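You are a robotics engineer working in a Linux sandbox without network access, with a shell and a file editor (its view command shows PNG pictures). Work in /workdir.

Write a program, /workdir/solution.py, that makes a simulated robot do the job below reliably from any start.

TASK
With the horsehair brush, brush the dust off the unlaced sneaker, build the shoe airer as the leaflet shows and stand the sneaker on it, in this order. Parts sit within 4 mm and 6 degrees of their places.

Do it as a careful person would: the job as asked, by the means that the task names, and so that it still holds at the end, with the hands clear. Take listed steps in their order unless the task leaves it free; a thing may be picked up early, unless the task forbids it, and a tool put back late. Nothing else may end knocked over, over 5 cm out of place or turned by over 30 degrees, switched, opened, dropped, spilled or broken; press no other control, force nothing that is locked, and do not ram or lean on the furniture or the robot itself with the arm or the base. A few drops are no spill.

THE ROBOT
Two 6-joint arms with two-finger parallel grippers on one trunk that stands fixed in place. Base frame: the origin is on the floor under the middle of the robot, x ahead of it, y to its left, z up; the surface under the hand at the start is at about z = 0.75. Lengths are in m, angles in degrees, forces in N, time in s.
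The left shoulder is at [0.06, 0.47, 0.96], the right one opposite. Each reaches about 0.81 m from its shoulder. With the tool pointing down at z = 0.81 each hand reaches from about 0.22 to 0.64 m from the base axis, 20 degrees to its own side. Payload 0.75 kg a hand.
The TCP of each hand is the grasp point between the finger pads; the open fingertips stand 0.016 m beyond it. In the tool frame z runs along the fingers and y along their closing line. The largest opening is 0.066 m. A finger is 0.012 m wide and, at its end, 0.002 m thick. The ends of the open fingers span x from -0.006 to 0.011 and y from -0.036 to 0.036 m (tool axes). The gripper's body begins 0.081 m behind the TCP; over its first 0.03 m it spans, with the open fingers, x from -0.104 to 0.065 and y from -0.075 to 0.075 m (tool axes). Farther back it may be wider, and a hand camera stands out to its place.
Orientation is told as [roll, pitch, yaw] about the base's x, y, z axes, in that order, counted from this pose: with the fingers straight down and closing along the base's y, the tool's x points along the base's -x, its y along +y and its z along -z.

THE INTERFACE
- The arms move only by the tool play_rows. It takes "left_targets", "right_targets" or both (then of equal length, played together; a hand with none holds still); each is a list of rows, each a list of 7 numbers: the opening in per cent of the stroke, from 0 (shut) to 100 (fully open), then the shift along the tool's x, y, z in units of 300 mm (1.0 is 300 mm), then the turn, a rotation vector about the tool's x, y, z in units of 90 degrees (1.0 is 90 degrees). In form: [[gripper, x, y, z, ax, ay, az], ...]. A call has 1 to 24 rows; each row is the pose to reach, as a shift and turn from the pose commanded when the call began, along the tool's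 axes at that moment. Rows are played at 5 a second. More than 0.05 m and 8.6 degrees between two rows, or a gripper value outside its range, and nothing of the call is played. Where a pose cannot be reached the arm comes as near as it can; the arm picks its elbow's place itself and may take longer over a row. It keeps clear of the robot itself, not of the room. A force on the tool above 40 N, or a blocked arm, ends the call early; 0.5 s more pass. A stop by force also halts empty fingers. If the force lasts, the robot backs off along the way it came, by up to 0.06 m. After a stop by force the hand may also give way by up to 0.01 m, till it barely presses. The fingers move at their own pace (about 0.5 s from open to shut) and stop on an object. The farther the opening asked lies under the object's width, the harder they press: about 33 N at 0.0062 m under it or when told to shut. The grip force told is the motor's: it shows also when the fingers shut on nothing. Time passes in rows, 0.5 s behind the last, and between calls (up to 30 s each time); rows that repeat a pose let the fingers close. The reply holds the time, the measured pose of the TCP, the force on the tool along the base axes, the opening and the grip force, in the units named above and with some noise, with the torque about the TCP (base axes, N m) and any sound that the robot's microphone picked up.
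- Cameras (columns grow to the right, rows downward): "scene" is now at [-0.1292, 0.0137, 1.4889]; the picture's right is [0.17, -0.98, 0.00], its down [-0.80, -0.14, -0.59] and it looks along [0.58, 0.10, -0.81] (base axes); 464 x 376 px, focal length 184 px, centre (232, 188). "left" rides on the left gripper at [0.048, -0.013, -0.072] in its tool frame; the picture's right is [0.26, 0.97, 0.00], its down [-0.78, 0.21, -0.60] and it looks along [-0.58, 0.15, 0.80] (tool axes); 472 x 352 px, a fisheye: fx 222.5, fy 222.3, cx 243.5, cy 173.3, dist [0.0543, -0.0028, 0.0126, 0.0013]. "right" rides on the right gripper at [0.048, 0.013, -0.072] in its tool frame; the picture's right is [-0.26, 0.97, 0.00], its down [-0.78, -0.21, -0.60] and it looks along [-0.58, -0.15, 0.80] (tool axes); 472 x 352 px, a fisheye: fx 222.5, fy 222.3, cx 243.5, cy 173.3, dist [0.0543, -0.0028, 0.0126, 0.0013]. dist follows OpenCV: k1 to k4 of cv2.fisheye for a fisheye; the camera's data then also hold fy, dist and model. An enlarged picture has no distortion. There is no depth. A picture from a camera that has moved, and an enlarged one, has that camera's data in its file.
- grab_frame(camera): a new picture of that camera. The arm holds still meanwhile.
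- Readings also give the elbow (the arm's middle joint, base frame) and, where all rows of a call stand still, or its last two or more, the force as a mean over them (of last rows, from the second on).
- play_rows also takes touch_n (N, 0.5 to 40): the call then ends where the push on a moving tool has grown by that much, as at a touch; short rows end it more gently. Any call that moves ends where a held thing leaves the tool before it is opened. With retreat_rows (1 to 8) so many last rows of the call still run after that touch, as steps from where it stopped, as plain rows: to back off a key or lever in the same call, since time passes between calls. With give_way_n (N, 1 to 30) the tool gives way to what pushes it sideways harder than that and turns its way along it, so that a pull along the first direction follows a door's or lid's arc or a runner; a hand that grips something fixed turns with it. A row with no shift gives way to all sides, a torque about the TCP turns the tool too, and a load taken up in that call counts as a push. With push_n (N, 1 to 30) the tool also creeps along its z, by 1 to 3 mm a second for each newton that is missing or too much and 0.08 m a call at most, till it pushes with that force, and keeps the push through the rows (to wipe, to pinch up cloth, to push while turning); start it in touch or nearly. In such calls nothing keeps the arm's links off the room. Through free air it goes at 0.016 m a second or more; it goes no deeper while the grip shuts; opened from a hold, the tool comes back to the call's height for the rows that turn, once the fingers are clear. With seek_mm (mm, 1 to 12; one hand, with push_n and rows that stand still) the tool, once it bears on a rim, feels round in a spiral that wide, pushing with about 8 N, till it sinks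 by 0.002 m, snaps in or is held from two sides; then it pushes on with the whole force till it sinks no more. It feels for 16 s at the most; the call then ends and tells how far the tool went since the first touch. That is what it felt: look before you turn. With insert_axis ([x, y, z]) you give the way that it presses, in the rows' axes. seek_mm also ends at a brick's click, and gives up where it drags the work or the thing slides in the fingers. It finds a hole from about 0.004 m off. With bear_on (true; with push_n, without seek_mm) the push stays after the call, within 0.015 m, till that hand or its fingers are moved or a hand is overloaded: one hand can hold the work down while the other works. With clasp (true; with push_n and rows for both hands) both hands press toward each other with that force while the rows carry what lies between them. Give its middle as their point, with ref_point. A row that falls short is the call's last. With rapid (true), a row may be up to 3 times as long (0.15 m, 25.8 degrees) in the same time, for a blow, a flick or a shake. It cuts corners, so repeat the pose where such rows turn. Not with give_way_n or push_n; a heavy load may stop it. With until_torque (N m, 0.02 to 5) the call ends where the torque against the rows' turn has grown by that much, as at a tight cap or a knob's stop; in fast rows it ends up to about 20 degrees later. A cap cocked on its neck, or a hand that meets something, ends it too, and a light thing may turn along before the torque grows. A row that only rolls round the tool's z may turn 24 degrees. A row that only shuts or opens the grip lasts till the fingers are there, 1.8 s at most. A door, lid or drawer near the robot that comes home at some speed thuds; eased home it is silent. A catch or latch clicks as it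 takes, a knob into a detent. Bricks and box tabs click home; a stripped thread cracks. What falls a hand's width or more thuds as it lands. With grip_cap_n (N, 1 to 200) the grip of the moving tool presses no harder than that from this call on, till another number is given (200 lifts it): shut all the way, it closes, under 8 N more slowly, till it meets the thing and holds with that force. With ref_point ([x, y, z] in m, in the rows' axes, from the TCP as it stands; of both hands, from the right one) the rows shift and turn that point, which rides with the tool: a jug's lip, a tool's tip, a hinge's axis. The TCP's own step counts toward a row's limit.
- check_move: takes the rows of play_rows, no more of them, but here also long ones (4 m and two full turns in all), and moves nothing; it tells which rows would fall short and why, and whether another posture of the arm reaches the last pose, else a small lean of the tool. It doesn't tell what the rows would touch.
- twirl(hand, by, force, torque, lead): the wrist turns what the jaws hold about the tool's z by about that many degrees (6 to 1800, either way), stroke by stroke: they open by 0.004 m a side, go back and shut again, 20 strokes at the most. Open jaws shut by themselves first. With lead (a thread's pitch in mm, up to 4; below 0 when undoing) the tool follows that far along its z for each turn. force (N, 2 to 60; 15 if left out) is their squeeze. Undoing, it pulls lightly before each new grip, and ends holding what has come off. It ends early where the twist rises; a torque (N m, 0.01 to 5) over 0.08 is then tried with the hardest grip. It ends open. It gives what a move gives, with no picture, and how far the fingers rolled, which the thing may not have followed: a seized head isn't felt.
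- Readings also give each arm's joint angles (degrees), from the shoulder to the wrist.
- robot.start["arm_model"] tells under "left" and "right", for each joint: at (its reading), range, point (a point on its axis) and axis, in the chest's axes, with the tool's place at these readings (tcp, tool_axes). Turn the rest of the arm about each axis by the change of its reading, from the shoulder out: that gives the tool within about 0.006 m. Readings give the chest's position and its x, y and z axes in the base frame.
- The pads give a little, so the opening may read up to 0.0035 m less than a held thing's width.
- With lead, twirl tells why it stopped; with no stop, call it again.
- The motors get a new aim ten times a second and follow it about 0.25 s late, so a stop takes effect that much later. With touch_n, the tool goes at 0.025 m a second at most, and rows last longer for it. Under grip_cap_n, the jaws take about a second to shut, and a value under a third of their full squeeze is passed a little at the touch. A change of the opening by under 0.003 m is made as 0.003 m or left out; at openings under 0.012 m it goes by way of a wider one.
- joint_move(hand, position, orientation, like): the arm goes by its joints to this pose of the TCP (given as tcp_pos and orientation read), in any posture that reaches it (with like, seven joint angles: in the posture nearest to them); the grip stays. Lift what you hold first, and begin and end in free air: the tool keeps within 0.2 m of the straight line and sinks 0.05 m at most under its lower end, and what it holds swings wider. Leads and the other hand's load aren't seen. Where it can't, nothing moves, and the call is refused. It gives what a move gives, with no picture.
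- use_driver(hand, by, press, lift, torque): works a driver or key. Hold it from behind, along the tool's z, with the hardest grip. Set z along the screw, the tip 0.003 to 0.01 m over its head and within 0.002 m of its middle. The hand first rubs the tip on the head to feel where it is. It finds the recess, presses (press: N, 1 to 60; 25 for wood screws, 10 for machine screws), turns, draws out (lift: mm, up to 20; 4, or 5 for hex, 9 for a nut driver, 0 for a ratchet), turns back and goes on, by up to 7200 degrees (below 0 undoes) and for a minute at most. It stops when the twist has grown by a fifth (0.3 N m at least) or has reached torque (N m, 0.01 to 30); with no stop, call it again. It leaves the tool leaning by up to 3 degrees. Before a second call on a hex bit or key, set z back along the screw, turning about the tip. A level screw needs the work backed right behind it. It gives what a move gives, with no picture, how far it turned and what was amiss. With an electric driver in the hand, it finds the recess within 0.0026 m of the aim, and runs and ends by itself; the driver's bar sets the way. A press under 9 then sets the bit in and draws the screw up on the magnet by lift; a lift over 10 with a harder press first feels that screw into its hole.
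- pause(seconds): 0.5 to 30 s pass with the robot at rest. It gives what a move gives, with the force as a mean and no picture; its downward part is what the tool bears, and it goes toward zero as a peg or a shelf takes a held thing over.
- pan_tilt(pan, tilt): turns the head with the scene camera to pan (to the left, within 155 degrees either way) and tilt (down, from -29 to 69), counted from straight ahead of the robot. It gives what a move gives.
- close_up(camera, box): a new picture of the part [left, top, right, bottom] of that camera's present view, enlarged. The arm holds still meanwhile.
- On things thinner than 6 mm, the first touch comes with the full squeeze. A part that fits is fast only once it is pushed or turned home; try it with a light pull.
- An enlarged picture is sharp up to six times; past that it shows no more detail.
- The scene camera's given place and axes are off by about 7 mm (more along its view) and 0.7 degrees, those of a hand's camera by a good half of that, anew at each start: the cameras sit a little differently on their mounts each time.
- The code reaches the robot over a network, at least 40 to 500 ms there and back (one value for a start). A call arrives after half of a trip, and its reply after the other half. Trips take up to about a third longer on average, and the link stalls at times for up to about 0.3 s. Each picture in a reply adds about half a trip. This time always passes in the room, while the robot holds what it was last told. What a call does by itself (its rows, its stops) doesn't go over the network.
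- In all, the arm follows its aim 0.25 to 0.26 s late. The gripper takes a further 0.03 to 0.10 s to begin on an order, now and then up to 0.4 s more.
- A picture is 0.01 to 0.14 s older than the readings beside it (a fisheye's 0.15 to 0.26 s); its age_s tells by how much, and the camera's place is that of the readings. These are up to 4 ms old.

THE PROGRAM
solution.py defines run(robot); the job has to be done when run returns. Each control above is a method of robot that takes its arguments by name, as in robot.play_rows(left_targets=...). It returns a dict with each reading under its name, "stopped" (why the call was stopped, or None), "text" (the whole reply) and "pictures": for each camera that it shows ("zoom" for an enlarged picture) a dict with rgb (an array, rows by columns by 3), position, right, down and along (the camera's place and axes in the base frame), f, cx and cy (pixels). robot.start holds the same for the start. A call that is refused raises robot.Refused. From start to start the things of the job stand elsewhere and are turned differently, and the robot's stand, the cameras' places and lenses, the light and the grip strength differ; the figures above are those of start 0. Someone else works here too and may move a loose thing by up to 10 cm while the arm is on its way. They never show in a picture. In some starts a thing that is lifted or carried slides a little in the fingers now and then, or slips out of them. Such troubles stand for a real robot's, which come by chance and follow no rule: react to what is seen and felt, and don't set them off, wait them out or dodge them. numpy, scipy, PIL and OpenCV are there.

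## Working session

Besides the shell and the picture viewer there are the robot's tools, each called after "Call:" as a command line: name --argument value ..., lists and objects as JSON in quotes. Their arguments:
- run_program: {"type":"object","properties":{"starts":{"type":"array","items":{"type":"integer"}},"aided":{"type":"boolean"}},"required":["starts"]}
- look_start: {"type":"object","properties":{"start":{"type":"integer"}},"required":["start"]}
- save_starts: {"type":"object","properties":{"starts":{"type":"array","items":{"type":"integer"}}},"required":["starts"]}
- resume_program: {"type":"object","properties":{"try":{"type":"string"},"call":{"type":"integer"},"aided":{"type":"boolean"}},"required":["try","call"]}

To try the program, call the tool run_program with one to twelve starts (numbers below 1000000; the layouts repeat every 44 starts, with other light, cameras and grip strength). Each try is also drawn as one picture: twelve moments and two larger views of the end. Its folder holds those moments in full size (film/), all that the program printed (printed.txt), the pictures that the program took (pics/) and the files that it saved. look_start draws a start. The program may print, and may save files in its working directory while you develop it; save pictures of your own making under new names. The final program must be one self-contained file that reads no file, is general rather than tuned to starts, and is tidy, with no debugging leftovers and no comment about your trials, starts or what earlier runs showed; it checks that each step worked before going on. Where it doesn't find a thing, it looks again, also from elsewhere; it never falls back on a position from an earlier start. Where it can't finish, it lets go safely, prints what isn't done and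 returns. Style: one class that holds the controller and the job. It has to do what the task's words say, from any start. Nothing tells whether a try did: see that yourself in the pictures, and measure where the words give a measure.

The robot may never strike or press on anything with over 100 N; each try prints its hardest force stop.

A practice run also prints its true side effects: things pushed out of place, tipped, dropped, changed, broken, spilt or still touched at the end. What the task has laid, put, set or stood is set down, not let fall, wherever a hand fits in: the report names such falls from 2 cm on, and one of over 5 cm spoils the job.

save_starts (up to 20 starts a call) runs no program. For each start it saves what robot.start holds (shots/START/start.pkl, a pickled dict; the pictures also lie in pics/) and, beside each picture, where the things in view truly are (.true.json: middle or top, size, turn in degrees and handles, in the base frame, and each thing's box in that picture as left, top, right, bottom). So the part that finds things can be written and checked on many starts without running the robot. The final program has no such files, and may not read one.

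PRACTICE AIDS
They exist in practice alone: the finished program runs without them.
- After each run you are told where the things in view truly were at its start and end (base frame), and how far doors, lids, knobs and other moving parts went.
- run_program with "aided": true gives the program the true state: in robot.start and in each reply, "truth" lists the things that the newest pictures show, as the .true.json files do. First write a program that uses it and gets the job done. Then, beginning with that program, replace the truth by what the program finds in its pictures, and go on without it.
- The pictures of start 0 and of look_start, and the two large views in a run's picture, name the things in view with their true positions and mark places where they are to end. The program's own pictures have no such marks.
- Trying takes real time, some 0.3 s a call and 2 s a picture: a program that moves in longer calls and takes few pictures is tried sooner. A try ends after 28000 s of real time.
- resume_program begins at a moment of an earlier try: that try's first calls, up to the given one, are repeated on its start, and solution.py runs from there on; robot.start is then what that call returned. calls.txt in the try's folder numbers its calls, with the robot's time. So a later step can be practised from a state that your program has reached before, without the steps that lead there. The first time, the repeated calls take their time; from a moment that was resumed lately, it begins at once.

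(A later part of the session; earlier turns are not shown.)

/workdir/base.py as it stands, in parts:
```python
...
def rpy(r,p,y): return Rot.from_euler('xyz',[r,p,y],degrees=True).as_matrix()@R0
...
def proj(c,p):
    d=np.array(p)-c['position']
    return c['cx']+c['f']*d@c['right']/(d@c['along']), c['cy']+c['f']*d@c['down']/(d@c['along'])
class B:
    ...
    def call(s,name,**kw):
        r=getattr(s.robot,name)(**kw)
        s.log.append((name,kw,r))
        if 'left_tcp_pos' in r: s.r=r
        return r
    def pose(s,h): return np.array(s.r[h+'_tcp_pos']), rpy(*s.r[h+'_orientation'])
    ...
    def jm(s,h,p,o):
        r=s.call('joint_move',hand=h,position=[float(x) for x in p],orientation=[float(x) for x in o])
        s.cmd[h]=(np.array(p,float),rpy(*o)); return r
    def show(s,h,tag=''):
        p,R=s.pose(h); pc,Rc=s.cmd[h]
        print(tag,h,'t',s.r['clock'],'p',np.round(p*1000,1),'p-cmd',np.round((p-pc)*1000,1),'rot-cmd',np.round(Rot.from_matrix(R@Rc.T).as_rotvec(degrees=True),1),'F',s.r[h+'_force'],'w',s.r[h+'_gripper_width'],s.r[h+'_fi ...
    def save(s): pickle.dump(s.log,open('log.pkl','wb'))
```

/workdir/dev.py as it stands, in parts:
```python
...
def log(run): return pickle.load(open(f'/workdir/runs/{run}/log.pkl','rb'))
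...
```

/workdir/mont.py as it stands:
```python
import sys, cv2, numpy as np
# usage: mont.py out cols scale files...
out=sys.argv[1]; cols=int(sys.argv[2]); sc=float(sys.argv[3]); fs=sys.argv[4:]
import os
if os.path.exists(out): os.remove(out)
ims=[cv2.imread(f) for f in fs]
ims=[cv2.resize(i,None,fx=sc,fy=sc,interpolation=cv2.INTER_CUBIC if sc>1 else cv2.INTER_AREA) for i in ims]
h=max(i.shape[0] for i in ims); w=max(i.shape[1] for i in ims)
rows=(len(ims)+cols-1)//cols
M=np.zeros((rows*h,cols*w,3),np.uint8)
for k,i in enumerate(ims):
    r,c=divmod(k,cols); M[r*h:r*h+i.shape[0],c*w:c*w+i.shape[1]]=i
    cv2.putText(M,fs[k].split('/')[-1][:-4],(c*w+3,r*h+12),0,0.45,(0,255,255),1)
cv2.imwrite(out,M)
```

View /workdir/tmp/a.png

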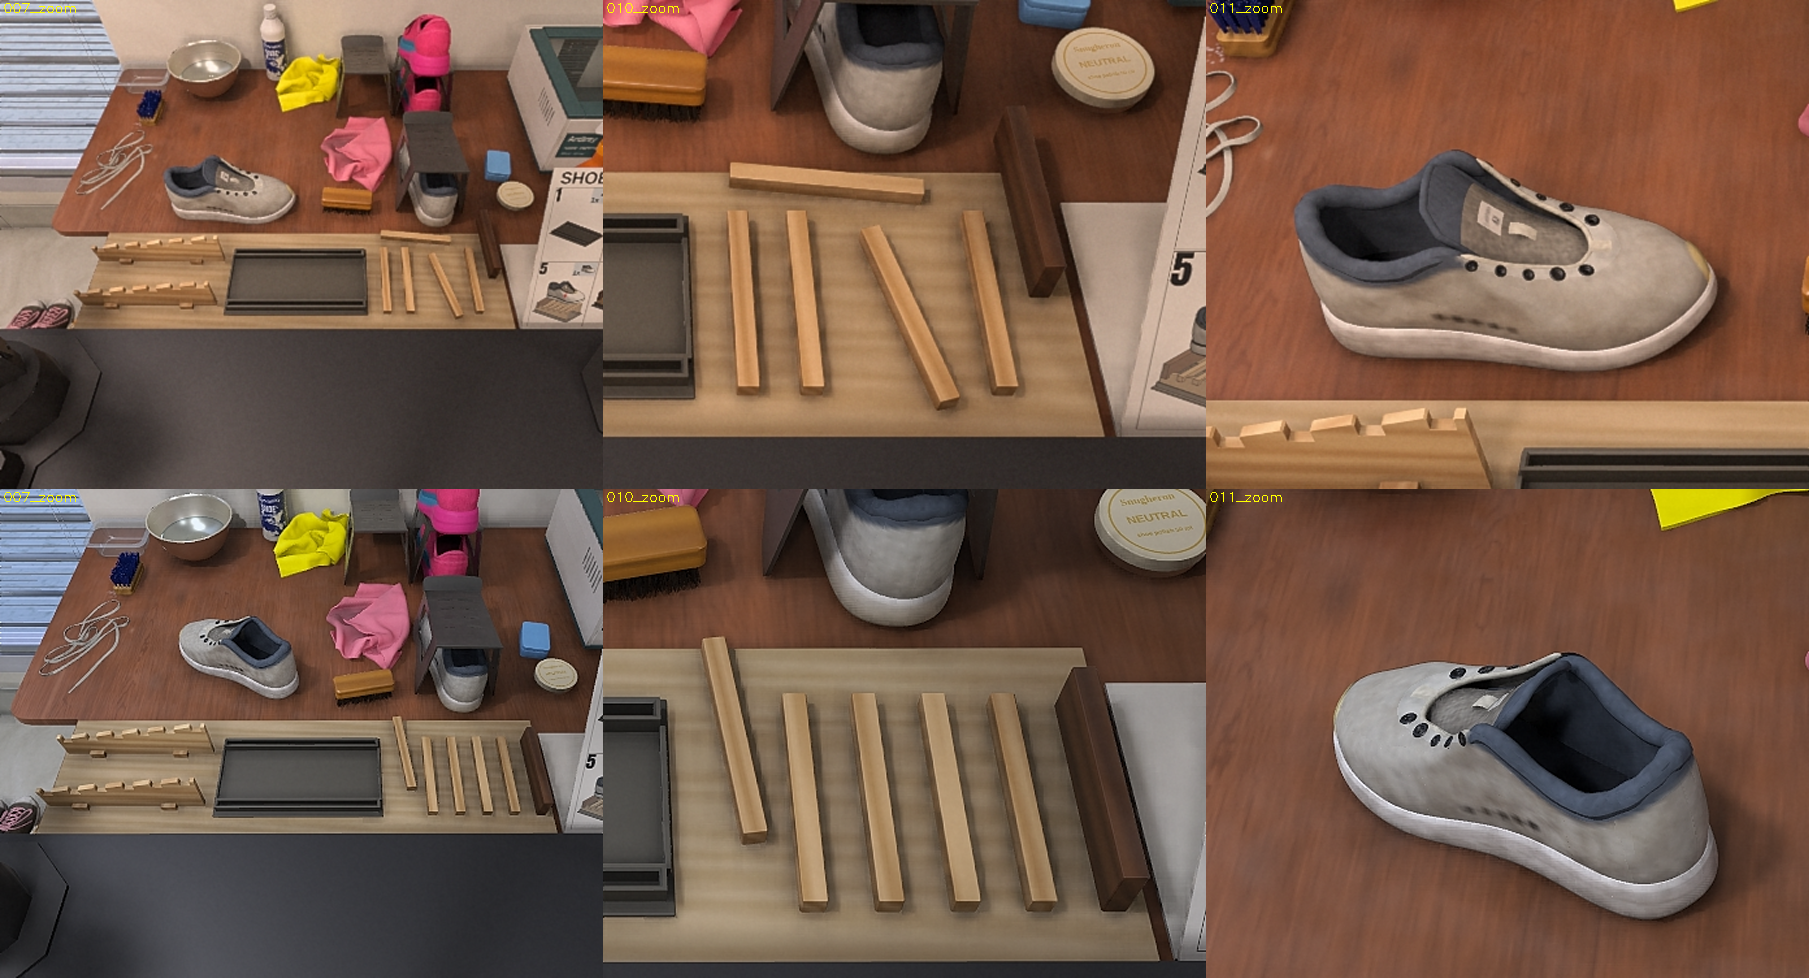

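```bash
cd /workdir && python3 mont.py tmp/a.png 3 1.3 runs/007_start11/pics/{081,084,086,089,091,094,096,099,101}_left.png; tail -30 runs/007_start11/calls.txt | cut -c1-200; cat runs/007_start11/printed.txt | tail
```

```text
67 118.2 s grab_frame
68 120.7 s play_rows
69 121.0 s grab_frame
70 125.0 s play_rows
71 125.3 s grab_frame
72 127.4 s play_rows
73 127.7 s grab_frame
74 132.0 s play_rows
75 132.3 s grab_frame
76 136.7 s play_rows
77 137.0 s grab_frame
78 141.1 s play_rows
79 141.4 s grab_frame
80 143.4 s play_rows
81 143.7 s grab_frame
82 148.1 s play_rows
83 148.4 s grab_frame
84 150.3 s play_rows
85 150.6 s grab_frame
86 154.6 s play_rows
87 158.6 s play_rows
88 158.8 s grab_frame
89 160.4 s play_rows
90 160.7 s grab_frame
91 164.0 s play_rows
92 164.3 s grab_frame
93 166.7 s play_rows
94 167.0 s grab_frame
95 172.5 s play_rows
96 172.8 s grab_frame
```

View /workdir/tmp/a.png

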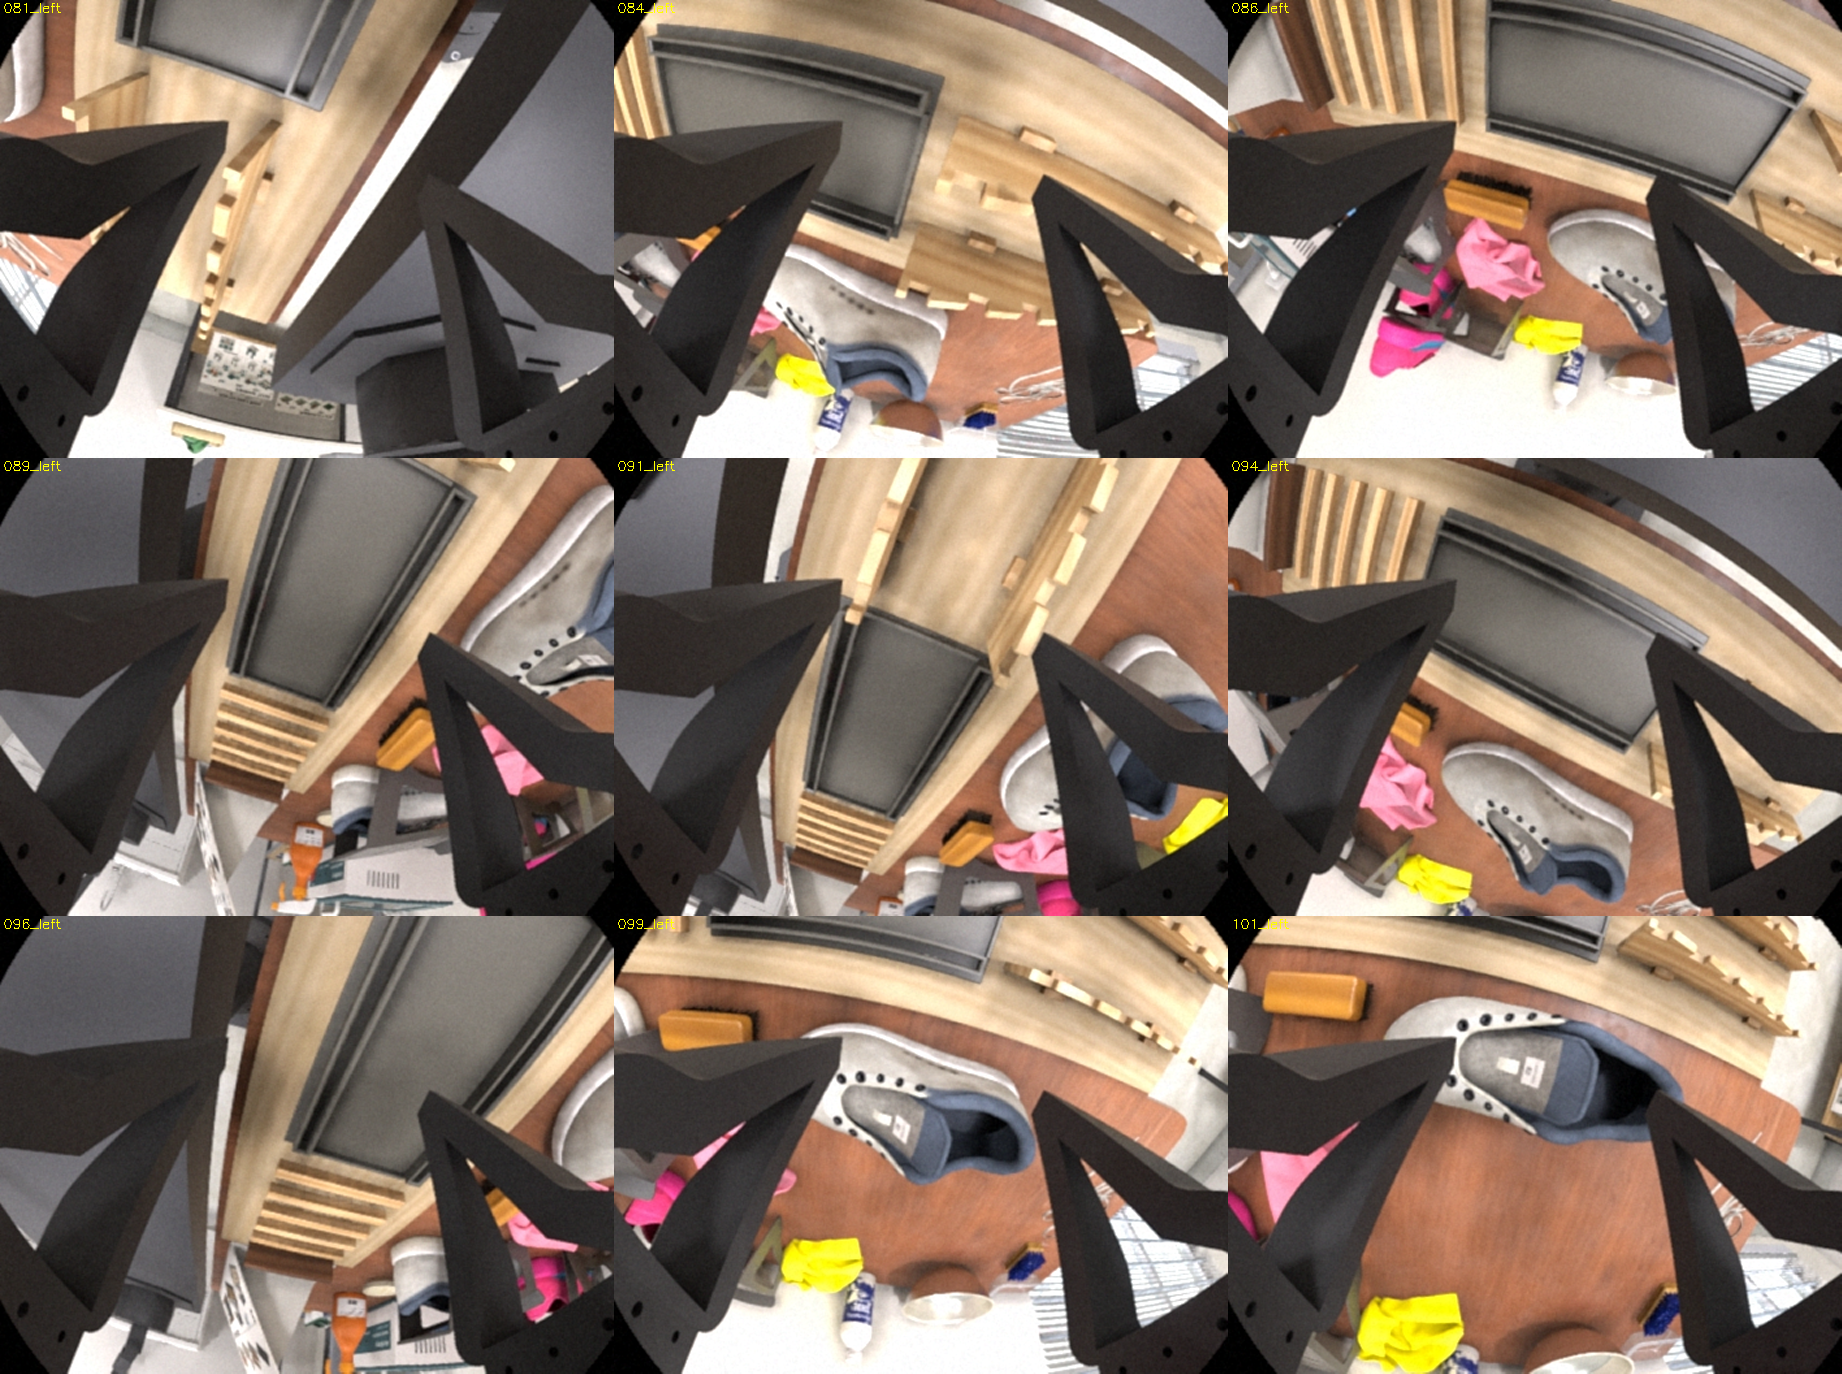

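```bash
cd /workdir && cat > exp.py <<'EOF'
def run(robot):
    b=B(robot)
    try: go(b)
    finally: b.save()
def go(b):
    f=np.array(b.T['airer foot'][0]['centre']); f[2]=0.756
    b.go('right',b.cmd['right'][0]*[1,1,0]+[0,0,1.13])
    b.jm('right',[0.33,-0.55,1.13],[0,0,-40])
    b.call('pan_tilt',pan=0,tilt=55)
    P=f+[0,0,0.08]
    def sig(tag):
        p,R=b.cmd['left']
        b.go('left',p+[0.03,0.03,0.04],rpy(6,-6,-12)); b.go('left',p,R,hold=1); b.show('left',tag); print('   q',b.r['left_joint angles'])
    b.jm('left',P,[0,0,0]); b.show('left','jm'); sig('a'); sig('b')
    b.go('left',P+[0,0,.1]); b.go('left',P+[0,.25,.15],rpy(0,-20,80)); b.go('left',P+[-.08,.05,.2],rpy(-20,0,-40)); b.go('left',P,rpy(0,0,0)); sig('loop')
    b.go('left',P,g=22,hold=3); b.call('grab_frame',camera='left')
    r=b.go('left',P-[0,0,.09],touch_n=4); b.show('left','touch'); print(r['text'][:600])
    b.call('grab_frame',camera='left')
    p1=b.pose('left')[0]
    b.go('left',b.cmd['left'][0],hold=2); b.show('left','hold')
    b.go('left',b.cmd['left'][0]+[0,0,.002],hold=1); b.show('left','+2')
    b.go('left',b.cmd['left'][0]+[0,0,.002],hold=1); b.show('left','+4')
    b.go('left',b.cmd['left'][0]+[0,0,.004],hold=1); b.show('left','+8')
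    b.go('left',b.cmd['left'][0]+[0,0,.004],hold=1); b.show('left','+12')
    b.go('left',b.cmd['left'][0]+[0,0,.048],hold=1); b.show('left','+60'); sig('after touch')
    b.jm('left',P,[0,0,0]); sig('resync')
    # slow plain descent
    b.go('left',P-[0,0,.04],hold=1); b.show('left','d40')
    for k in range(42,70,3):
        b.go('left',P-[0,0,k/1000],hold=1); b.show('left','d%d'%k)
    b.call('grab_frame',camera='left')
    for k in range(66,40,-4):
        b.go('left',P-[0,0,k/1000],hold=1); b.show('left','u%d'%k)
    b.go('left',P); sig('after plain')
    b.go('left',P-[0,0,.045],hold=1)
    r=b.go('left',P-[0,0,.045],hold=8,push_n=6); b.show('left','push'); print(r['text'][:400])
    b.go('left',P-[0,0,.045],hold=2); b.show('left','hold')
    b.go('left',P); sig('after push')
    # gripper shape
    G=[0.22,0.12,1.10]
    b.go('left',P+[0,0,.2],g=100)
    b.jm('left',G,[0,0,0])
    b.call('pan_tilt',pan=15,tilt=40)
    for o in ([0,0,0],[0,0,90],[0,0,-90],[0,0,-170],[0,-50,90],[0,-50,0],[45,0,0],[-45,0,0],[-45,0,-90],[0,40,90]):
        try:
            b.jm('left',G,o); b.call('grab_frame',camera='scene')
            c=b.log[-1][2]['pictures']['scene']; p,R=b.pose('left'); u,v=proj(c,p-R[:,2]*.08)
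            b.call('close_up',camera='scene',box=[float(u-93),float(v-75),float(u+93),float(v+75)])
        except b.robot.Refused as e: print(o,e)
EOF
cat base.py exp.py > solution.py
```

```text
(no output)
```

Call:
run_program --starts '[0]' --aided true

```text
start 0: the program ran to its end; ended at 103 s after 86 calls; force stops 0; side effects: none; picture: runs/008_start0/film.png
truly, at the start (base frame, m): horsehair brush middle [0.508, -0.012, 0.771], turned -95.0 degrees; unlaced sneaker middle [0.512, 0.236, 0.814], turned -89.0 degrees; notched airer side middle [0.265, 0.36, 0.794], turned -90.0 degrees; notched airer side middle [0.365, 0.36, 0.794], turned -90.0 degrees; heel stop middle [0.392, -0.296, 0.777], turned -89.0 degrees; airer slat middle [0.315, -0.257, 0.763], turned -90.0 degrees; airer slat middle [0.416, -0.153, 0.763], turned 174.0 degrees; airer slat middle [0.303, -0.199, 0.763], turned -75.0 degrees; airer slat middle [0.315, -0.128, 0.763], turned -90.0 degrees; airer slat middle [0.315, -0.085, 0.763], turned -90.0 degrees; airer foot middle [0.315, 0.085, 0.765], turned -90.0 degrees; airer parts board middle [0.315, 0.085, 0.759], turned -90.0 degrees; shoe stacker middle [0.591, -0.195, 0.824], turned -92.0 degrees; laced sneaker middle [0.582, -0.193, 0.805], turned 6.0 degrees; tin lid middle [0.53, -0.385, 0.767], turned -80.0 degrees; small spray bottle trigger middle [0.475, -0.515, 0.93], turned to -0.0 degrees (shut 0.0, open 20.0)
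truly, at the end (base frame, m): horsehair brush middle [0.508, -0.012, 0.771], turned -95.0 degrees; unlaced sneaker middle [0.512, 0.236, 0.814], turned -89.0 degrees; notched airer side middle [0.265, 0.36, 0.794], turned -90.0 degrees; notched airer side middle [0.365, 0.36, 0.794], turned -90.0 degrees; heel stop middle [0.392, -0.296, 0.777], turned -89.0 degrees; airer slat middle [0.315, -0.257, 0.763], turned -90.0 degrees; airer slat middle [0.416, -0.153, 0.763], turned 174.0 degrees; airer slat middle [0.303, -0.199, 0.763], turned -75.0 degrees; airer slat middle [0.315, -0.128, 0.763], turned -90.0 degrees; airer slat middle [0.315, -0.085, 0.763], turned -90.0 degrees; small spray bottle trigger middle [0.475, -0.515, 0.93], turned to -0.0 degrees (shut 0.0, open 20.0); leaflet middle [0.31, -0.54, 0.883], turned -90.0 degrees; airer foot middle [0.315, 0.084, 0.765], turned -90.0 degrees; small spray bottle middle [0.505, -0.51, 0.862], turned 10.0 degrees; airer parts board middle [0.315, 0.085, 0.759], turned -90.0 degrees; shoe dryer switch middle [0.599, -0.685, 0.845], turned to -8.0 degrees (shut -8.0, open 8.0)
truly, parts that move: small spray bottle trigger turns from 0 (shut) to 20 (open) degrees: -0 at the start, -0 to -0 on the way, -0 at the end; shoe dryer switch turns from -8 (shut) to 8 (open) degrees: -8 at the start, -8 to -8 on the way, -8 at the end
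eft t 50.8 p [315.2  87.6 776.5] p-cmd [ 0.2  2.6 -2.5] rot-cmd [ 0.4  0.2 -0.2] F [0.7, 0.0, 3.1] w 0.0149 0.1 
d60 left t 51.8 p [315.3  87.3 776.2] p-cmd [0.3 2.3 0.2] rot-cmd [ 0.4  0.2 -0.2] F [-1.1, 3.2, 11.4] w 0.0145 0.0 
d63 left t 52.8 p [315.3  87.  776.3] p-cmd [0.3 2.  3.3] rot-cmd [ 0.2  0.1 -0.3] F [-1.7, 3.8, 17.5] w 0.0139 0.0 
d66 left t 53.8 p [315.4  86.7 776.2] p-cmd [0.4 1.7 6.2] rot-cmd [ 0.2  0.1 -0.3] F [-2.7, 5.2, 21.5] w 0.0137 0.0 
d69 left t 54.8 p [315.7  86.4 776.2] p-cmd [0.7 1.4 9.2] rot-cmd [ 0.1 -0.  -0.4] F [-5.0, 8.7, 27.0] w 0.0132 0.0 
u66 left t 55.9 p [315.7  86.4 776.2] p-cmd [0.7 1.4 6.2] rot-cmd [ 0.   0.  -0.4] F [-2.2, 4.7, 21.4] w 0.0137 0.0 
u62 left t 56.9 p [315.7  86.5 776.3] p-cmd [0.7 1.5 2.3] rot-cmd [ 0.1 -0.  -0.4] F [-1.8, 3.7, 16.7] w 0.0139 0.1 
u58 left t 57.9 p [315.7  86.8 776.4] p-cmd [ 0.7  1.8 -1.6] rot-cmd [ 0.1 -0.  -0.4] F [0.2, 1.0, 8.0] w 0.0147 0.1 
u54 left t 58.9 p [315.4  87.2 776.6] p-cmd [ 0.4  2.2 -5.4] rot-cmd [0.2 0.1 0.1] F [1.3, -0.7, 1.6] w 0.0151 1.1 
u50 left t 59.9 p [314.1  89.1 776.7] p-cmd [-0.9  4.1 -9.3] rot-cmd [0.8 0.5 0.1] F [1.1, -0.7, -1.1] w 0.0149 0.1 
u46 left t 60.9 p [313.   90.7 776.9] p-cmd [ -2.    5.7 -13.1] rot-cmd [1.2 0.8 0.1] F [1.7, -1.1, -3.2] w 0.0149 0.0 
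u42 left t 61.9 p [312.   91.9 777.4] p-cmd [ -3.    6.9 -16.6] rot-cmd [1.6 1.  0.1] F [3.4, -4.6, -4.4] w 0.0149 0.0 
after plain left t 65.4 p [313.1  89.3 830.3] p-cmd [-1.9  4.3 -5.7] rot-cmd [ 0.9  0.5 -0.3] F [-4.3, 6.1, 1.3] w 0.0149 0.1 
   q [56.4, 30.8, 0.0, 90.7, 0.0, 59.5, 56.0]
push left t 69.0 p [314.3  87.4 776.4] p-cmd [ -0.7   2.4 -14.6] rot-cmd [ 0.4  0.3 -0.3] F [-1.9, 2.7, 11.1] w 0.0143 0.1 
clock: 69.0
left_tcp_pos: [0.3143, 0.0874, 0.7764]
left_orientation: [0.4, 0.3, -0.3]
left_force: [-1.9, 2.7, 11.1]
left_mean force: [-0.32, 1.07, 8.08]
left_torque: [-0.17, -0.02, -0.04]
left_gripper_width: 0.0143
left_finger_force: 0.1
left_joint angles: [56.4, 36.8, 0.0, 92.0, 0.1, 51.6, 55.9]
left_elbow: [0.186, 0.2808, 1.1639]
right_tcp_pos: [0.3307, -0.5497, 1.1241]
right_orientation: [-0.6,
hold left t 70.3 p [314.3  87.5 776.4] p-cmd [ -0.7   2.5 -14.6] rot-cmd [ 0.4  0.3 -0.3] F [0.1, 2.4, 9.4] w 0.0145 0.1 
after push left t 73.9 p [312.5  91.7 816.8] p-cmd [ -2.5   6.7 -19.2] rot-cmd [ 1.3  0.5 -0.1] F [-4.2, 5.9, 2.3] w 0.0149 0.0 
   q [56.4, 32.1, 0.0, 91.6, -0.3, 57.8, 56.4]
[0, -50, 90] it found no way there; nothing moved
[45, 0, 0] it found no way there; nothing moved
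```

```bash
cd /workdir && head -60 runs/008_start0/printed.txt | cut -c1-220; python3 mont.py tmp/a.png 4 1 runs/008_start0/pics/*zoom.png
```

```text
jm left t 5.8 p [314.8  87.1 833.7] p-cmd [-0.2  2.1 -2.3] rot-cmd [ 0.4  0.2 -0.2] F [0.4, -0.9, 2.7] w 0.0659 0.1 
a left t 8.4 p [314.2  88.8 831. ] p-cmd [-0.8  3.8 -5. ] rot-cmd [ 0.8  0.4 -0. ] F [-1.0, 1.7, 1.6] w 0.0659 0.1 
   q [56.3, 30.9, 0.0, 90.5, -0.1, 59.6, 56.4]
b left t 11.0 p [312.9  88.4 830.2] p-cmd [-2.1  3.4 -5.8] rot-cmd [ 1.   0.4 -0.3] F [-2.5, 5.1, 2.0] w 0.0659 0.1 
   q [56.5, 31.0, 0.0, 90.4, -0.2, 59.6, 56.3]
loop left t 25.4 p [314.1  90.  832.1] p-cmd [-0.9  5.  -3.9] rot-cmd [ 1.   0.4 -0.1] F [-1.6, 2.5, 2.7] w 0.0659 0.0 
   q [56.3, 30.7, 0.0, 90.5, -0.2, 59.8, 56.3]
touch left t 30.9 p [315.3  87.3 776.5] p-cmd [ 0.3  2.3 30.5] rot-cmd [ 0.3  0.1 -0.2] F [-1.0, 1.8, 2.5] w 0.0147 0.1 stopped in row 3 (left hand): the force on the tool changed by as much as was asked; the commanded p
clock: 30.9
left_tcp_pos: [0.3153, 0.0873, 0.7765]
left_orientation: [0.3, 0.1, -0.2]
left_force: [-1.0, 1.8, 2.5]
left_torque: [-0.15, -0.1, -0.06]
left_gripper_width: 0.0147
left_finger_force: 0.1
left_joint angles: [56.3, 36.8, 0.0, 92.0, -0.1, 51.5, 56.1]
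left_elbow: [0.1861, 0.2811, 1.1641]
right_tcp_pos: [0.3319, -0.55, 1.1243]
right_orientation: [-0.5, 0.8, -40.1]
right_force: [2.1, -1.3, 3.0]
right_torque: [0.02, 0.16, 0.0]
right_gripper_width: 0.0659
right_finger_force: 0.0
right_joint angles: [-16.3, -12.6, 0.0, 91.4, -0.2, 102.2, 23.7]
right_elbow: [0.0532, -0.468, 1.266]
left joint
hold left t 32.2 p [315.3  87.4 776.6] p-cmd [ 0.3  2.4 30.6] rot-cmd [ 0.3  0.1 -0.2] F [-1.0, 1.0, 1.5] w 0.0147 0.1 
+2 left t 33.2 p [315.2  87.6 776.7] p-cmd [ 0.2  2.6 28.7] rot-cmd [ 0.4  0.2 -0.2] F [0.5, -0.8, -1.9] w 0.0149 0.1 
+4 left t 34.2 p [314.5  88.8 776.7] p-cmd [-0.5  3.8 26.7] rot-cmd [ 0.7  0.4 -0.2] F [-0.5, 0.7, -2.6] w 0.0149 0.1 
+8 left t 35.2 p [313.7  89.9 777.2] p-cmd [-1.3  4.9 23.2] rot-cmd [ 1.1  0.6 -0.2] F [1.3, -0.7, -4.0] w 0.0149 0.0 
+12 left t 36.2 p [313.3  90.4 779. ] p-cmd [-1.7  5.4 21. ] rot-cmd [ 1.2  0.7 -0.2] F [2.4, -2.4, -5.0] w 0.0149 0.1 
+60 left t 37.4 p [312.6  91.2 825.9] p-cmd [-2.4  6.2 19.9] rot-cmd [ 1.4  0.9 -0.2] F [0.0, -0.8, -3.8] w 0.0149 0.1 
after touch left t 40.3 p [315.1  89.2 838.5] p-cmd [ 0.1  4.2 32.5] rot-cmd [0.5 0.  0. ] F [-3.4, 4.1, 2.7] w 0.0149 0.0 
   q [56.3, 29.9, 0.0, 90.5, -0.3, 60.0, 56.3]
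resync left t 43.7 p [314.8  89.2 831.3] p-cmd [-0.2  4.2 -4.7] rot-cmd [ 0.7  0.4 -0.2] F [-0.9, 1.7, 3.5] w 0.0149 0.2 
   q [56.2, 30.8, 0.0, 90.5, -0.1, 59.5, 56.0]
d40 left t 44.9 p [315.6  87.3 793.4] p-cmd [ 0.6  2.3 -2.6] rot-cmd [ 0.4  0.2 -0.2] F [1.0, -1.2, 2.9] w 0.0149 0.1 
d42 left t 45.8 p [315.4  87.3 791.5] p-cmd [ 0.4  2.3 -2.5] rot-cmd [ 0.4  0.2 -0.2] F [1.5, -1.1, 3.2] w 0.0149 0.0 
d45 left t 46.8 p [315.3  87.4 787.5] p-cmd [ 0.3  2.4 -3.5] rot-cmd [ 0.5  0.2 -0.2] F [0.5, -0.4, 3.6] w 0.0149 0.1 
d48 left t 47.8 p [315.4  87.6 785.5] p-cmd [ 0.4  2.6 -2.5] rot-cmd [ 0.5  0.2 -0.2] F [0.4, -0.4, 3.3] w 0.0149 0.1 
d51 left t 48.8 p [315.5  87.5 782.7] p-cmd [ 0.5  2.5 -2.3] rot-cmd [ 0.4  0.2 -0.2] F [1.2, -0.8, 2.6] w 0.0149 0.0 
d54 left t 49.8 p [315.   87.6 779.5] p-cmd [ 0.   2.6 -2.5] rot-cmd [ 0.5  0.2 -0.2] F [1.3, -0.3, 2.2] w 0.0149 0.1 
d57 left t 50.8 p [315.2  87.6 776.5] p-cmd [ 0.2  2.6 -2.5] rot-cmd [ 0.4  0.2 -0.2] F [0.7, 0.0, 3.1] w 0.0149 0.1 
d60 left t 51.8 p [315.3  87.3 776.2] p-cmd [0.3 2.3 0.2] rot-cmd [ 0.4  0.2 -0.2] F [-1.1, 3.2, 11.4] w 0.0145 0.0 
d63 left t 52.8 p [315.3  87.  776.3] p-cmd [0.3 2.  3.3] rot-cmd [ 0.2  0.1 -0.3] F [-1.7, 3.8, 17.5] w 0.0139 0.0 
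d66 left t 53.8 p [315.4  86.7 776.2] p-cmd [0.4 1.7 6.2] rot-cmd [ 0.2  0.1 -0.3] F [-2.7, 5.2, 21.5] w 0.0137 0.0 
d69 left t 54.8 p [315.7  86.4 776.2] p-cmd [0.7 1.4 9.2] rot-cmd [ 0.1 -0.  -0.4] F [-5.0, 8.7, 27.0] w 0.0132 0.0 
u66 left t 55.9 p [315.7  86.4 776.2] p-cmd [0.7 1.4 6.2] rot-cmd [ 0.   0.  -0.4] F [-2.2, 4.7, 21.4] w 0.0137 0.0 
u62 left t 56.9 p [315.7  86.5 776.3] p-cmd [0.7 1.5 2.3] rot-cmd [ 0.1 -0.  -0.4] F [-1.8, 3.7, 16.7] w 0.0139 0.1 
u58 left t 57.9 p [315.7  86.8 776.4] p-cmd [ 0.7  1.8 -1.6] rot-cmd [ 0.1 -0.  -0.4] F [0.2, 1.0, 8.0] w 0.0147 0.1 
u54 left t 58.9 p [315.4  87.2 776.6] p-cmd [ 0.4  2.2 -5.4] rot-cmd [0.2 0.1 0.1] F [1.3, -0.7, 1.6] w 0.0151 1.1 
u50 left t 59.9 p [314.1  89.1 776.7] p-cmd [-0.9  4.1 -9.3] rot-cmd [0.8 0.5 0.1] F [1.1, -0.7, -1.1] w 0.0149 0.1 
u46 left t 60.9 p [313.   90.7 776.9] p-cmd [ -2.    5.7 -13.1] rot-cmd [1.2 0.8 0.1] F [1.7, -1.1, -3.2] w 0.0149 0.0 
u42 left t 61.9 p [312.   91.9 777.4] p-cmd [ -3.    6.9 -16.6] rot-cmd [1.6 1.  0.1] F [3.4, -4.6, -4.4] w 0.0149 0.0 
after plain left t 65.4 p [313.1  89.3 830.3] p-cmd [-1.9  4.3 -5.7] rot-cmd [ 0.9  0.5 -0.3] F [-4.3, 6.1, 1.3] w 0.0149 0.1 
   q [56.4, 30.8, 0.0, 90.7, 0.0, 59.5, 56.0]
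push left t 69.0 p [314.3  87.4 776.4] p-cmd [ -0.7   2.4 -14.6] rot-cmd [ 0.4  0.3 -0.3] F [-1.9, 2.7, 11.1] w 0.0143 0.1 
clock: 69.0
left_tcp_pos: [0.3143, 0.0874, 0.7764]
left_orientation: [0.4, 0.3, -0.3]
```

View /workdir/tmp/a.png

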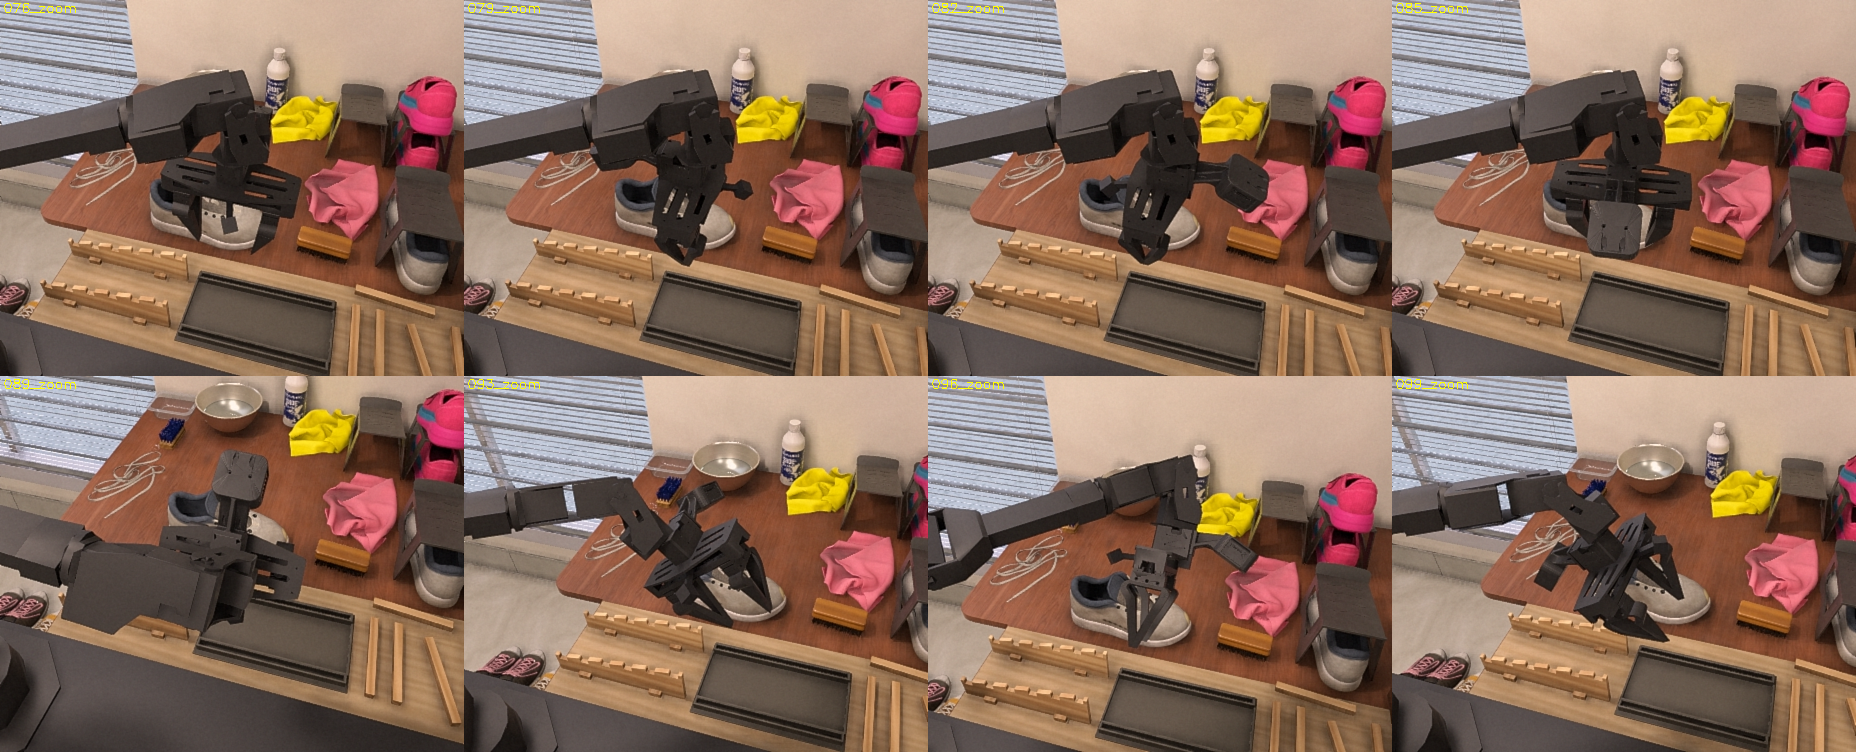

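```bash
cd /workdir && python3 -c "
exec(open('dev.py').read())
L=log('008_start0')
for i,(n,kw,r) in enumerate(L):
    if r.get('stopped'): print(i,r['stopped']); print({k:v for k,v in r.items() if k not in('pictures','text','truth')}); print(r['text'][-400:])
    if 'push_n' in kw: print(r['text'][-400:])
"; cat fing.py
```

```text
17 stopped in row 3 (left hand): the force on the tool changed by as much as was asked; the commanded pose now lies on the row's line, as far along as the tool got
{'stopped': "stopped in row 3 (left hand): the force on the tool changed by as much as was asked; the commanded pose now lies on the row's line, as far along as the tool got", 'clock': 30.9, 'left_tcp_pos': [0.3153, 0.0873, 0.7765], 'left_orientation': [0.3, 0.1, -0.2], 'left_force': [-1.0, 1.8, 2.5], 'left_torque': [-0.15, -0.1, -0.06], 'left_gripper_width': 0.0147, 'left_finger_force': 0.1, 'left_joint angles': [56.3, 36.8, 0.0, 92.0, -0.1, 51.5, 56.1], 'left_elbow': [0.1861, 0.2811, 1.1641], 'right_tcp_pos': [0.3319, -0.55, 1.1243], 'right_orientation': [-0.5, 0.8, -40.1], 'right_force': [2.1, -1.3, 3.0], 'right_torque': [0.02, 0.16, 0.0], 'right_gripper_width': 0.0659, 'right_finger_force': 0.0, 'right_joint angles': [-16.3, -12.6, 0.0, 91.4, -0.2, 102.2, 23.7], 'right_elbow': [0.0532, -0.468, 1.266], "left joints allow a turn about the tool's z of": [230.0, -120.0], 'chest position': [-0.0, -0.0001, 0.96], 'chest axes': [[1.0, 0.0, 0.0001], [0.0, 1.0, 0.0], [-0.0001, 0.0, 1.0]], 'head pan, tilt': [0.1, 55.0], 'stopped in row 3 (left hand)': "the force on the tool changed by as much as was asked; the commanded pose now lies on the row's line, as far along as the tool got"}
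]
right_elbow: [0.0532, -0.468, 1.266]
left joints allow a turn about the tool's z of: [230.0, -120.0]
chest position: [-0.0, -0.0001, 0.96]
chest axes: [[1.0, 0.0, 0.0001], [0.0, 1.0, 0.0], [-0.0001, 0.0, 1.0]]
head pan, tilt: [0.1, 55.0]
stopped in row 3 (left hand): the force on the tool changed by as much as was asked; the commanded pose now lies on the row's line, as far along as the tool got
62]
right_torque: [-0.11, -0.18, 0.0]
right_gripper_width: 0.0659
right_finger_force: 0.0
right_joint angles: [-16.3, -12.7, 0.0, 91.6, -0.2, 102.4, 23.7]
right_elbow: [0.0519, -0.4681, 1.266]
left joints allow a turn about the tool's z of: [230.0, -120.0]
chest position: [-0.0, -0.0001, 0.96]
chest axes: [[1.0, 0.0, 0.0002], [0.0, 1.0, -0.0001], [-0.0002, 0.0001, 1.0]]
head pan, tilt: [0.1, 55.0]
from dev import *
def finger(s,g): return [wedge(((g['a0'],g['a1']),(g['i0']*s,g['o0']*s),g['z']),((g['b0'],g['b1']),(g['i1']*s,g['o1']*s),-32))]
G=dict(a0=2,a1=12,i0=0,o0=1.5,z=15,b0=-15,b1=23,i1=0,o1=18); keys=list(G)
base=lambda s:[block((-30,30),(0*s,24*s),(-82,-32)),block((20,36),(0,27*s),(-82,-44))]
def edges_of(B):
    c=np.array(B).reshape(-1,2,2,2,3); return np.vstack([c.take(0,a).reshape(-1,3) for a in (1,2,3)]),np.vstack([c.take(1,a).reshape(-1,3) for a in (1,2,3)])
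back=frame(None,None,make_shape([block((-2000,3000),(-2000,2000),(700,750))],(170,130,100),1))
def mk(d,h,items):
    tool=frame(pose(d[h+'_tcp_pos'],(spin(*d[h+'_orientation'])@spin(y=180))[:3,:3])); cam=frame(camera_pose(d['pictures'][h])); attach(cam,tool)
    return Record(tool=tool,cam=cam,c0=cam.at.copy(),V=[(make_view(p,cam),w) for p,w in items])
sets=[]
for st in range(20):
    d=pickle.load(open(f'shots/{st}/start.pkl','rb'))
    for h in ('left','right'): sets.append(mk(d,h,[(d['pictures'][h],d[h+'_gripper_width'])]))
L=log('007_start11'); P=allpics(L); sets.append(mk(L[0][2],'left',[(P[j][2],w) for j,w in ((10,.066),(15,.033),(16,.015),(12,.066),(5,.066))]))
for it in range(7):
    H=np.diag([1/3**2]*len(keys)); rhs=np.zeros(len(keys)); out=[]; mo=[]
    for s in sets:
        J=[];R=[];Wt=[]
        for vi,(v,w) in enumerate(s.V):
            F=[frame(shift(0,sg*w/2,0),s.tool,make_shape(finger(sg,G),(45,45,45),1*MM),s=sg) for sg in (1,-1)]; A=F+[frame(None,f,make_shape(base(f.s))) for f in F]+[back]
            if vi==0:
                s.cam.at=s.c0.copy(); r=fit([v],A,F,[(s.cam,spread(3,.3))],64); out.append(r.found[0]+r.found[1]); mo.append(mmdeg(gap(s.c0,s.cam.at))); s.A=A
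            e=visible_edges(v,A,F); px=project(v,e.points)[0]
            if not len(px): continue
            rate=np.stack([project(v,e.points+1e-5*a)[0]-px for a in np.eye(3)],2)/1e-5
            n=unit(np.einsum('nik,nk->ni',rate,e.tangents))[:,::-1]*(1,-1); pull=np.einsum('ni,nik->nk',n,rate); sg=np.sign((pull*e.aside).sum(1))[:,None]; n*=sg; pull*=sg
            pl,st,signed=edge_peaks(v,px,n,e.contrast,14); wd=max(.8,3.5-it*.6)*(v.f/222)**.7
            b=st*np.exp(-.5*(pl/wd)**2); tot=b.sum(1)+.1; R.append((b*pl).sum(1)/(tot-.1+1e-9)); Wt.append((1-.1/tot)*np.where(signed,1,.02)*(1 if len(s.V)==1 else 3))
            Jg=np.zeros((len(px),len(keys)))
            for o in set(e.owner):
                m=e.owner==o; t=A[o]; q=apply(inverse(world(t)),e.points[m]); a,bb=edges_of(finger(t.s,G)); d=bb-a
                tt=(((q[:,None]-a)*d).sum(2)/((d*d).sum(1)+1e-15)).clip(0,1); j=norm(a+tt[...,None]*d-q[:,None]).argmin(1); tt=tt[np.arange(len(q)),j][:,None]
                for kk,k in enumerate(keys):
                    a2,b2=edges_of(finger(t.s,dict(G,**{k:G[k]+1e-3}))); Jg[m,kk]=((((a2-a)[j]*(1-tt)+(b2-bb)[j]*tt)/1e-3)@world(t)[:3,:3].T*pull[m]).sum(1)
            T=s.tool.at[:3,:3]; J.append(np.c_[Jg,-pull@T*.003,-np.cross(e.points-world(s.cam)[:3,3],pull)@T*.3*DEG])
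        J=np.vstack(J);R=np.concatenate(R);Wt=np.concatenate(Wt); N=(J.T*Wt)@J; g=J.T@(Wt*R); n=len(keys); C=np.linalg.inv(N[n:,n:]+np.eye(6)); g[n:]-=mo[-1]/[3,3,3,.3,.3,.3]
        H+=N[:n,:n]-N[:n,n:]@C@N[n:,:n]; rhs+=g[:n]-N[:n,n:]@C@g[n:]
    for k,x in zip(keys,np.linalg.solve(H,rhs)): G[k]+=x
    mo=np.array(mo)
    if it>4: print({k:round(float(v),2) for k,v in G.items()},np.mean(out),np.sort(out)[:4],mo[:40:2].mean(0),mo[1:40:2].mean(0),mo.std(0),mo[-1])
# arm errors
f=truth(L[0][2])['airer foot'][0]['centre']; F=frame(shift(f[0],f[1],.756)); s=sets[-1]
S=[frame(None,F,FOOT),frame(None,F,BOARD),frame(None,F,CLEATS),frame(shift(.05,.275,0),F,SIDE),frame(shift(-.047,.277,0),F,SIDE)]+[frame(shift(0,-.17-.043*k,0),F,SLAT) for k in range(5)]
D=[]
for i,k,p in P[18:]:
    read=camera_pose(p)@inverse(s.c0); s.tool.at=read.copy(); v=make_view(p,s.cam); Fi=[frame(shift(0,sg*.033,0),s.tool,make_shape(finger(sg,G)+base(sg))) for sg in (1,-1)]
    r=fit([v],S+Fi,S[:4]+S[5:],[(s.tool,spread(8,3))],64); q=np.array(L[i-1][2]['left_joint angles'])[[0,1,3,4,5,6]]
    if r.count[0]>150: print(q.round(0),mmdeg(gap(read,s.tool.at)).round(1),round(r.found[0],2),np.sqrt(np.diag(r.doubt[0]))[:3].round(4)*1000); D.append((q,read,s.tool.at.copy(),r.found[0]))
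pickle.dump(D,open('tmp/err11.pkl','wb'))
```

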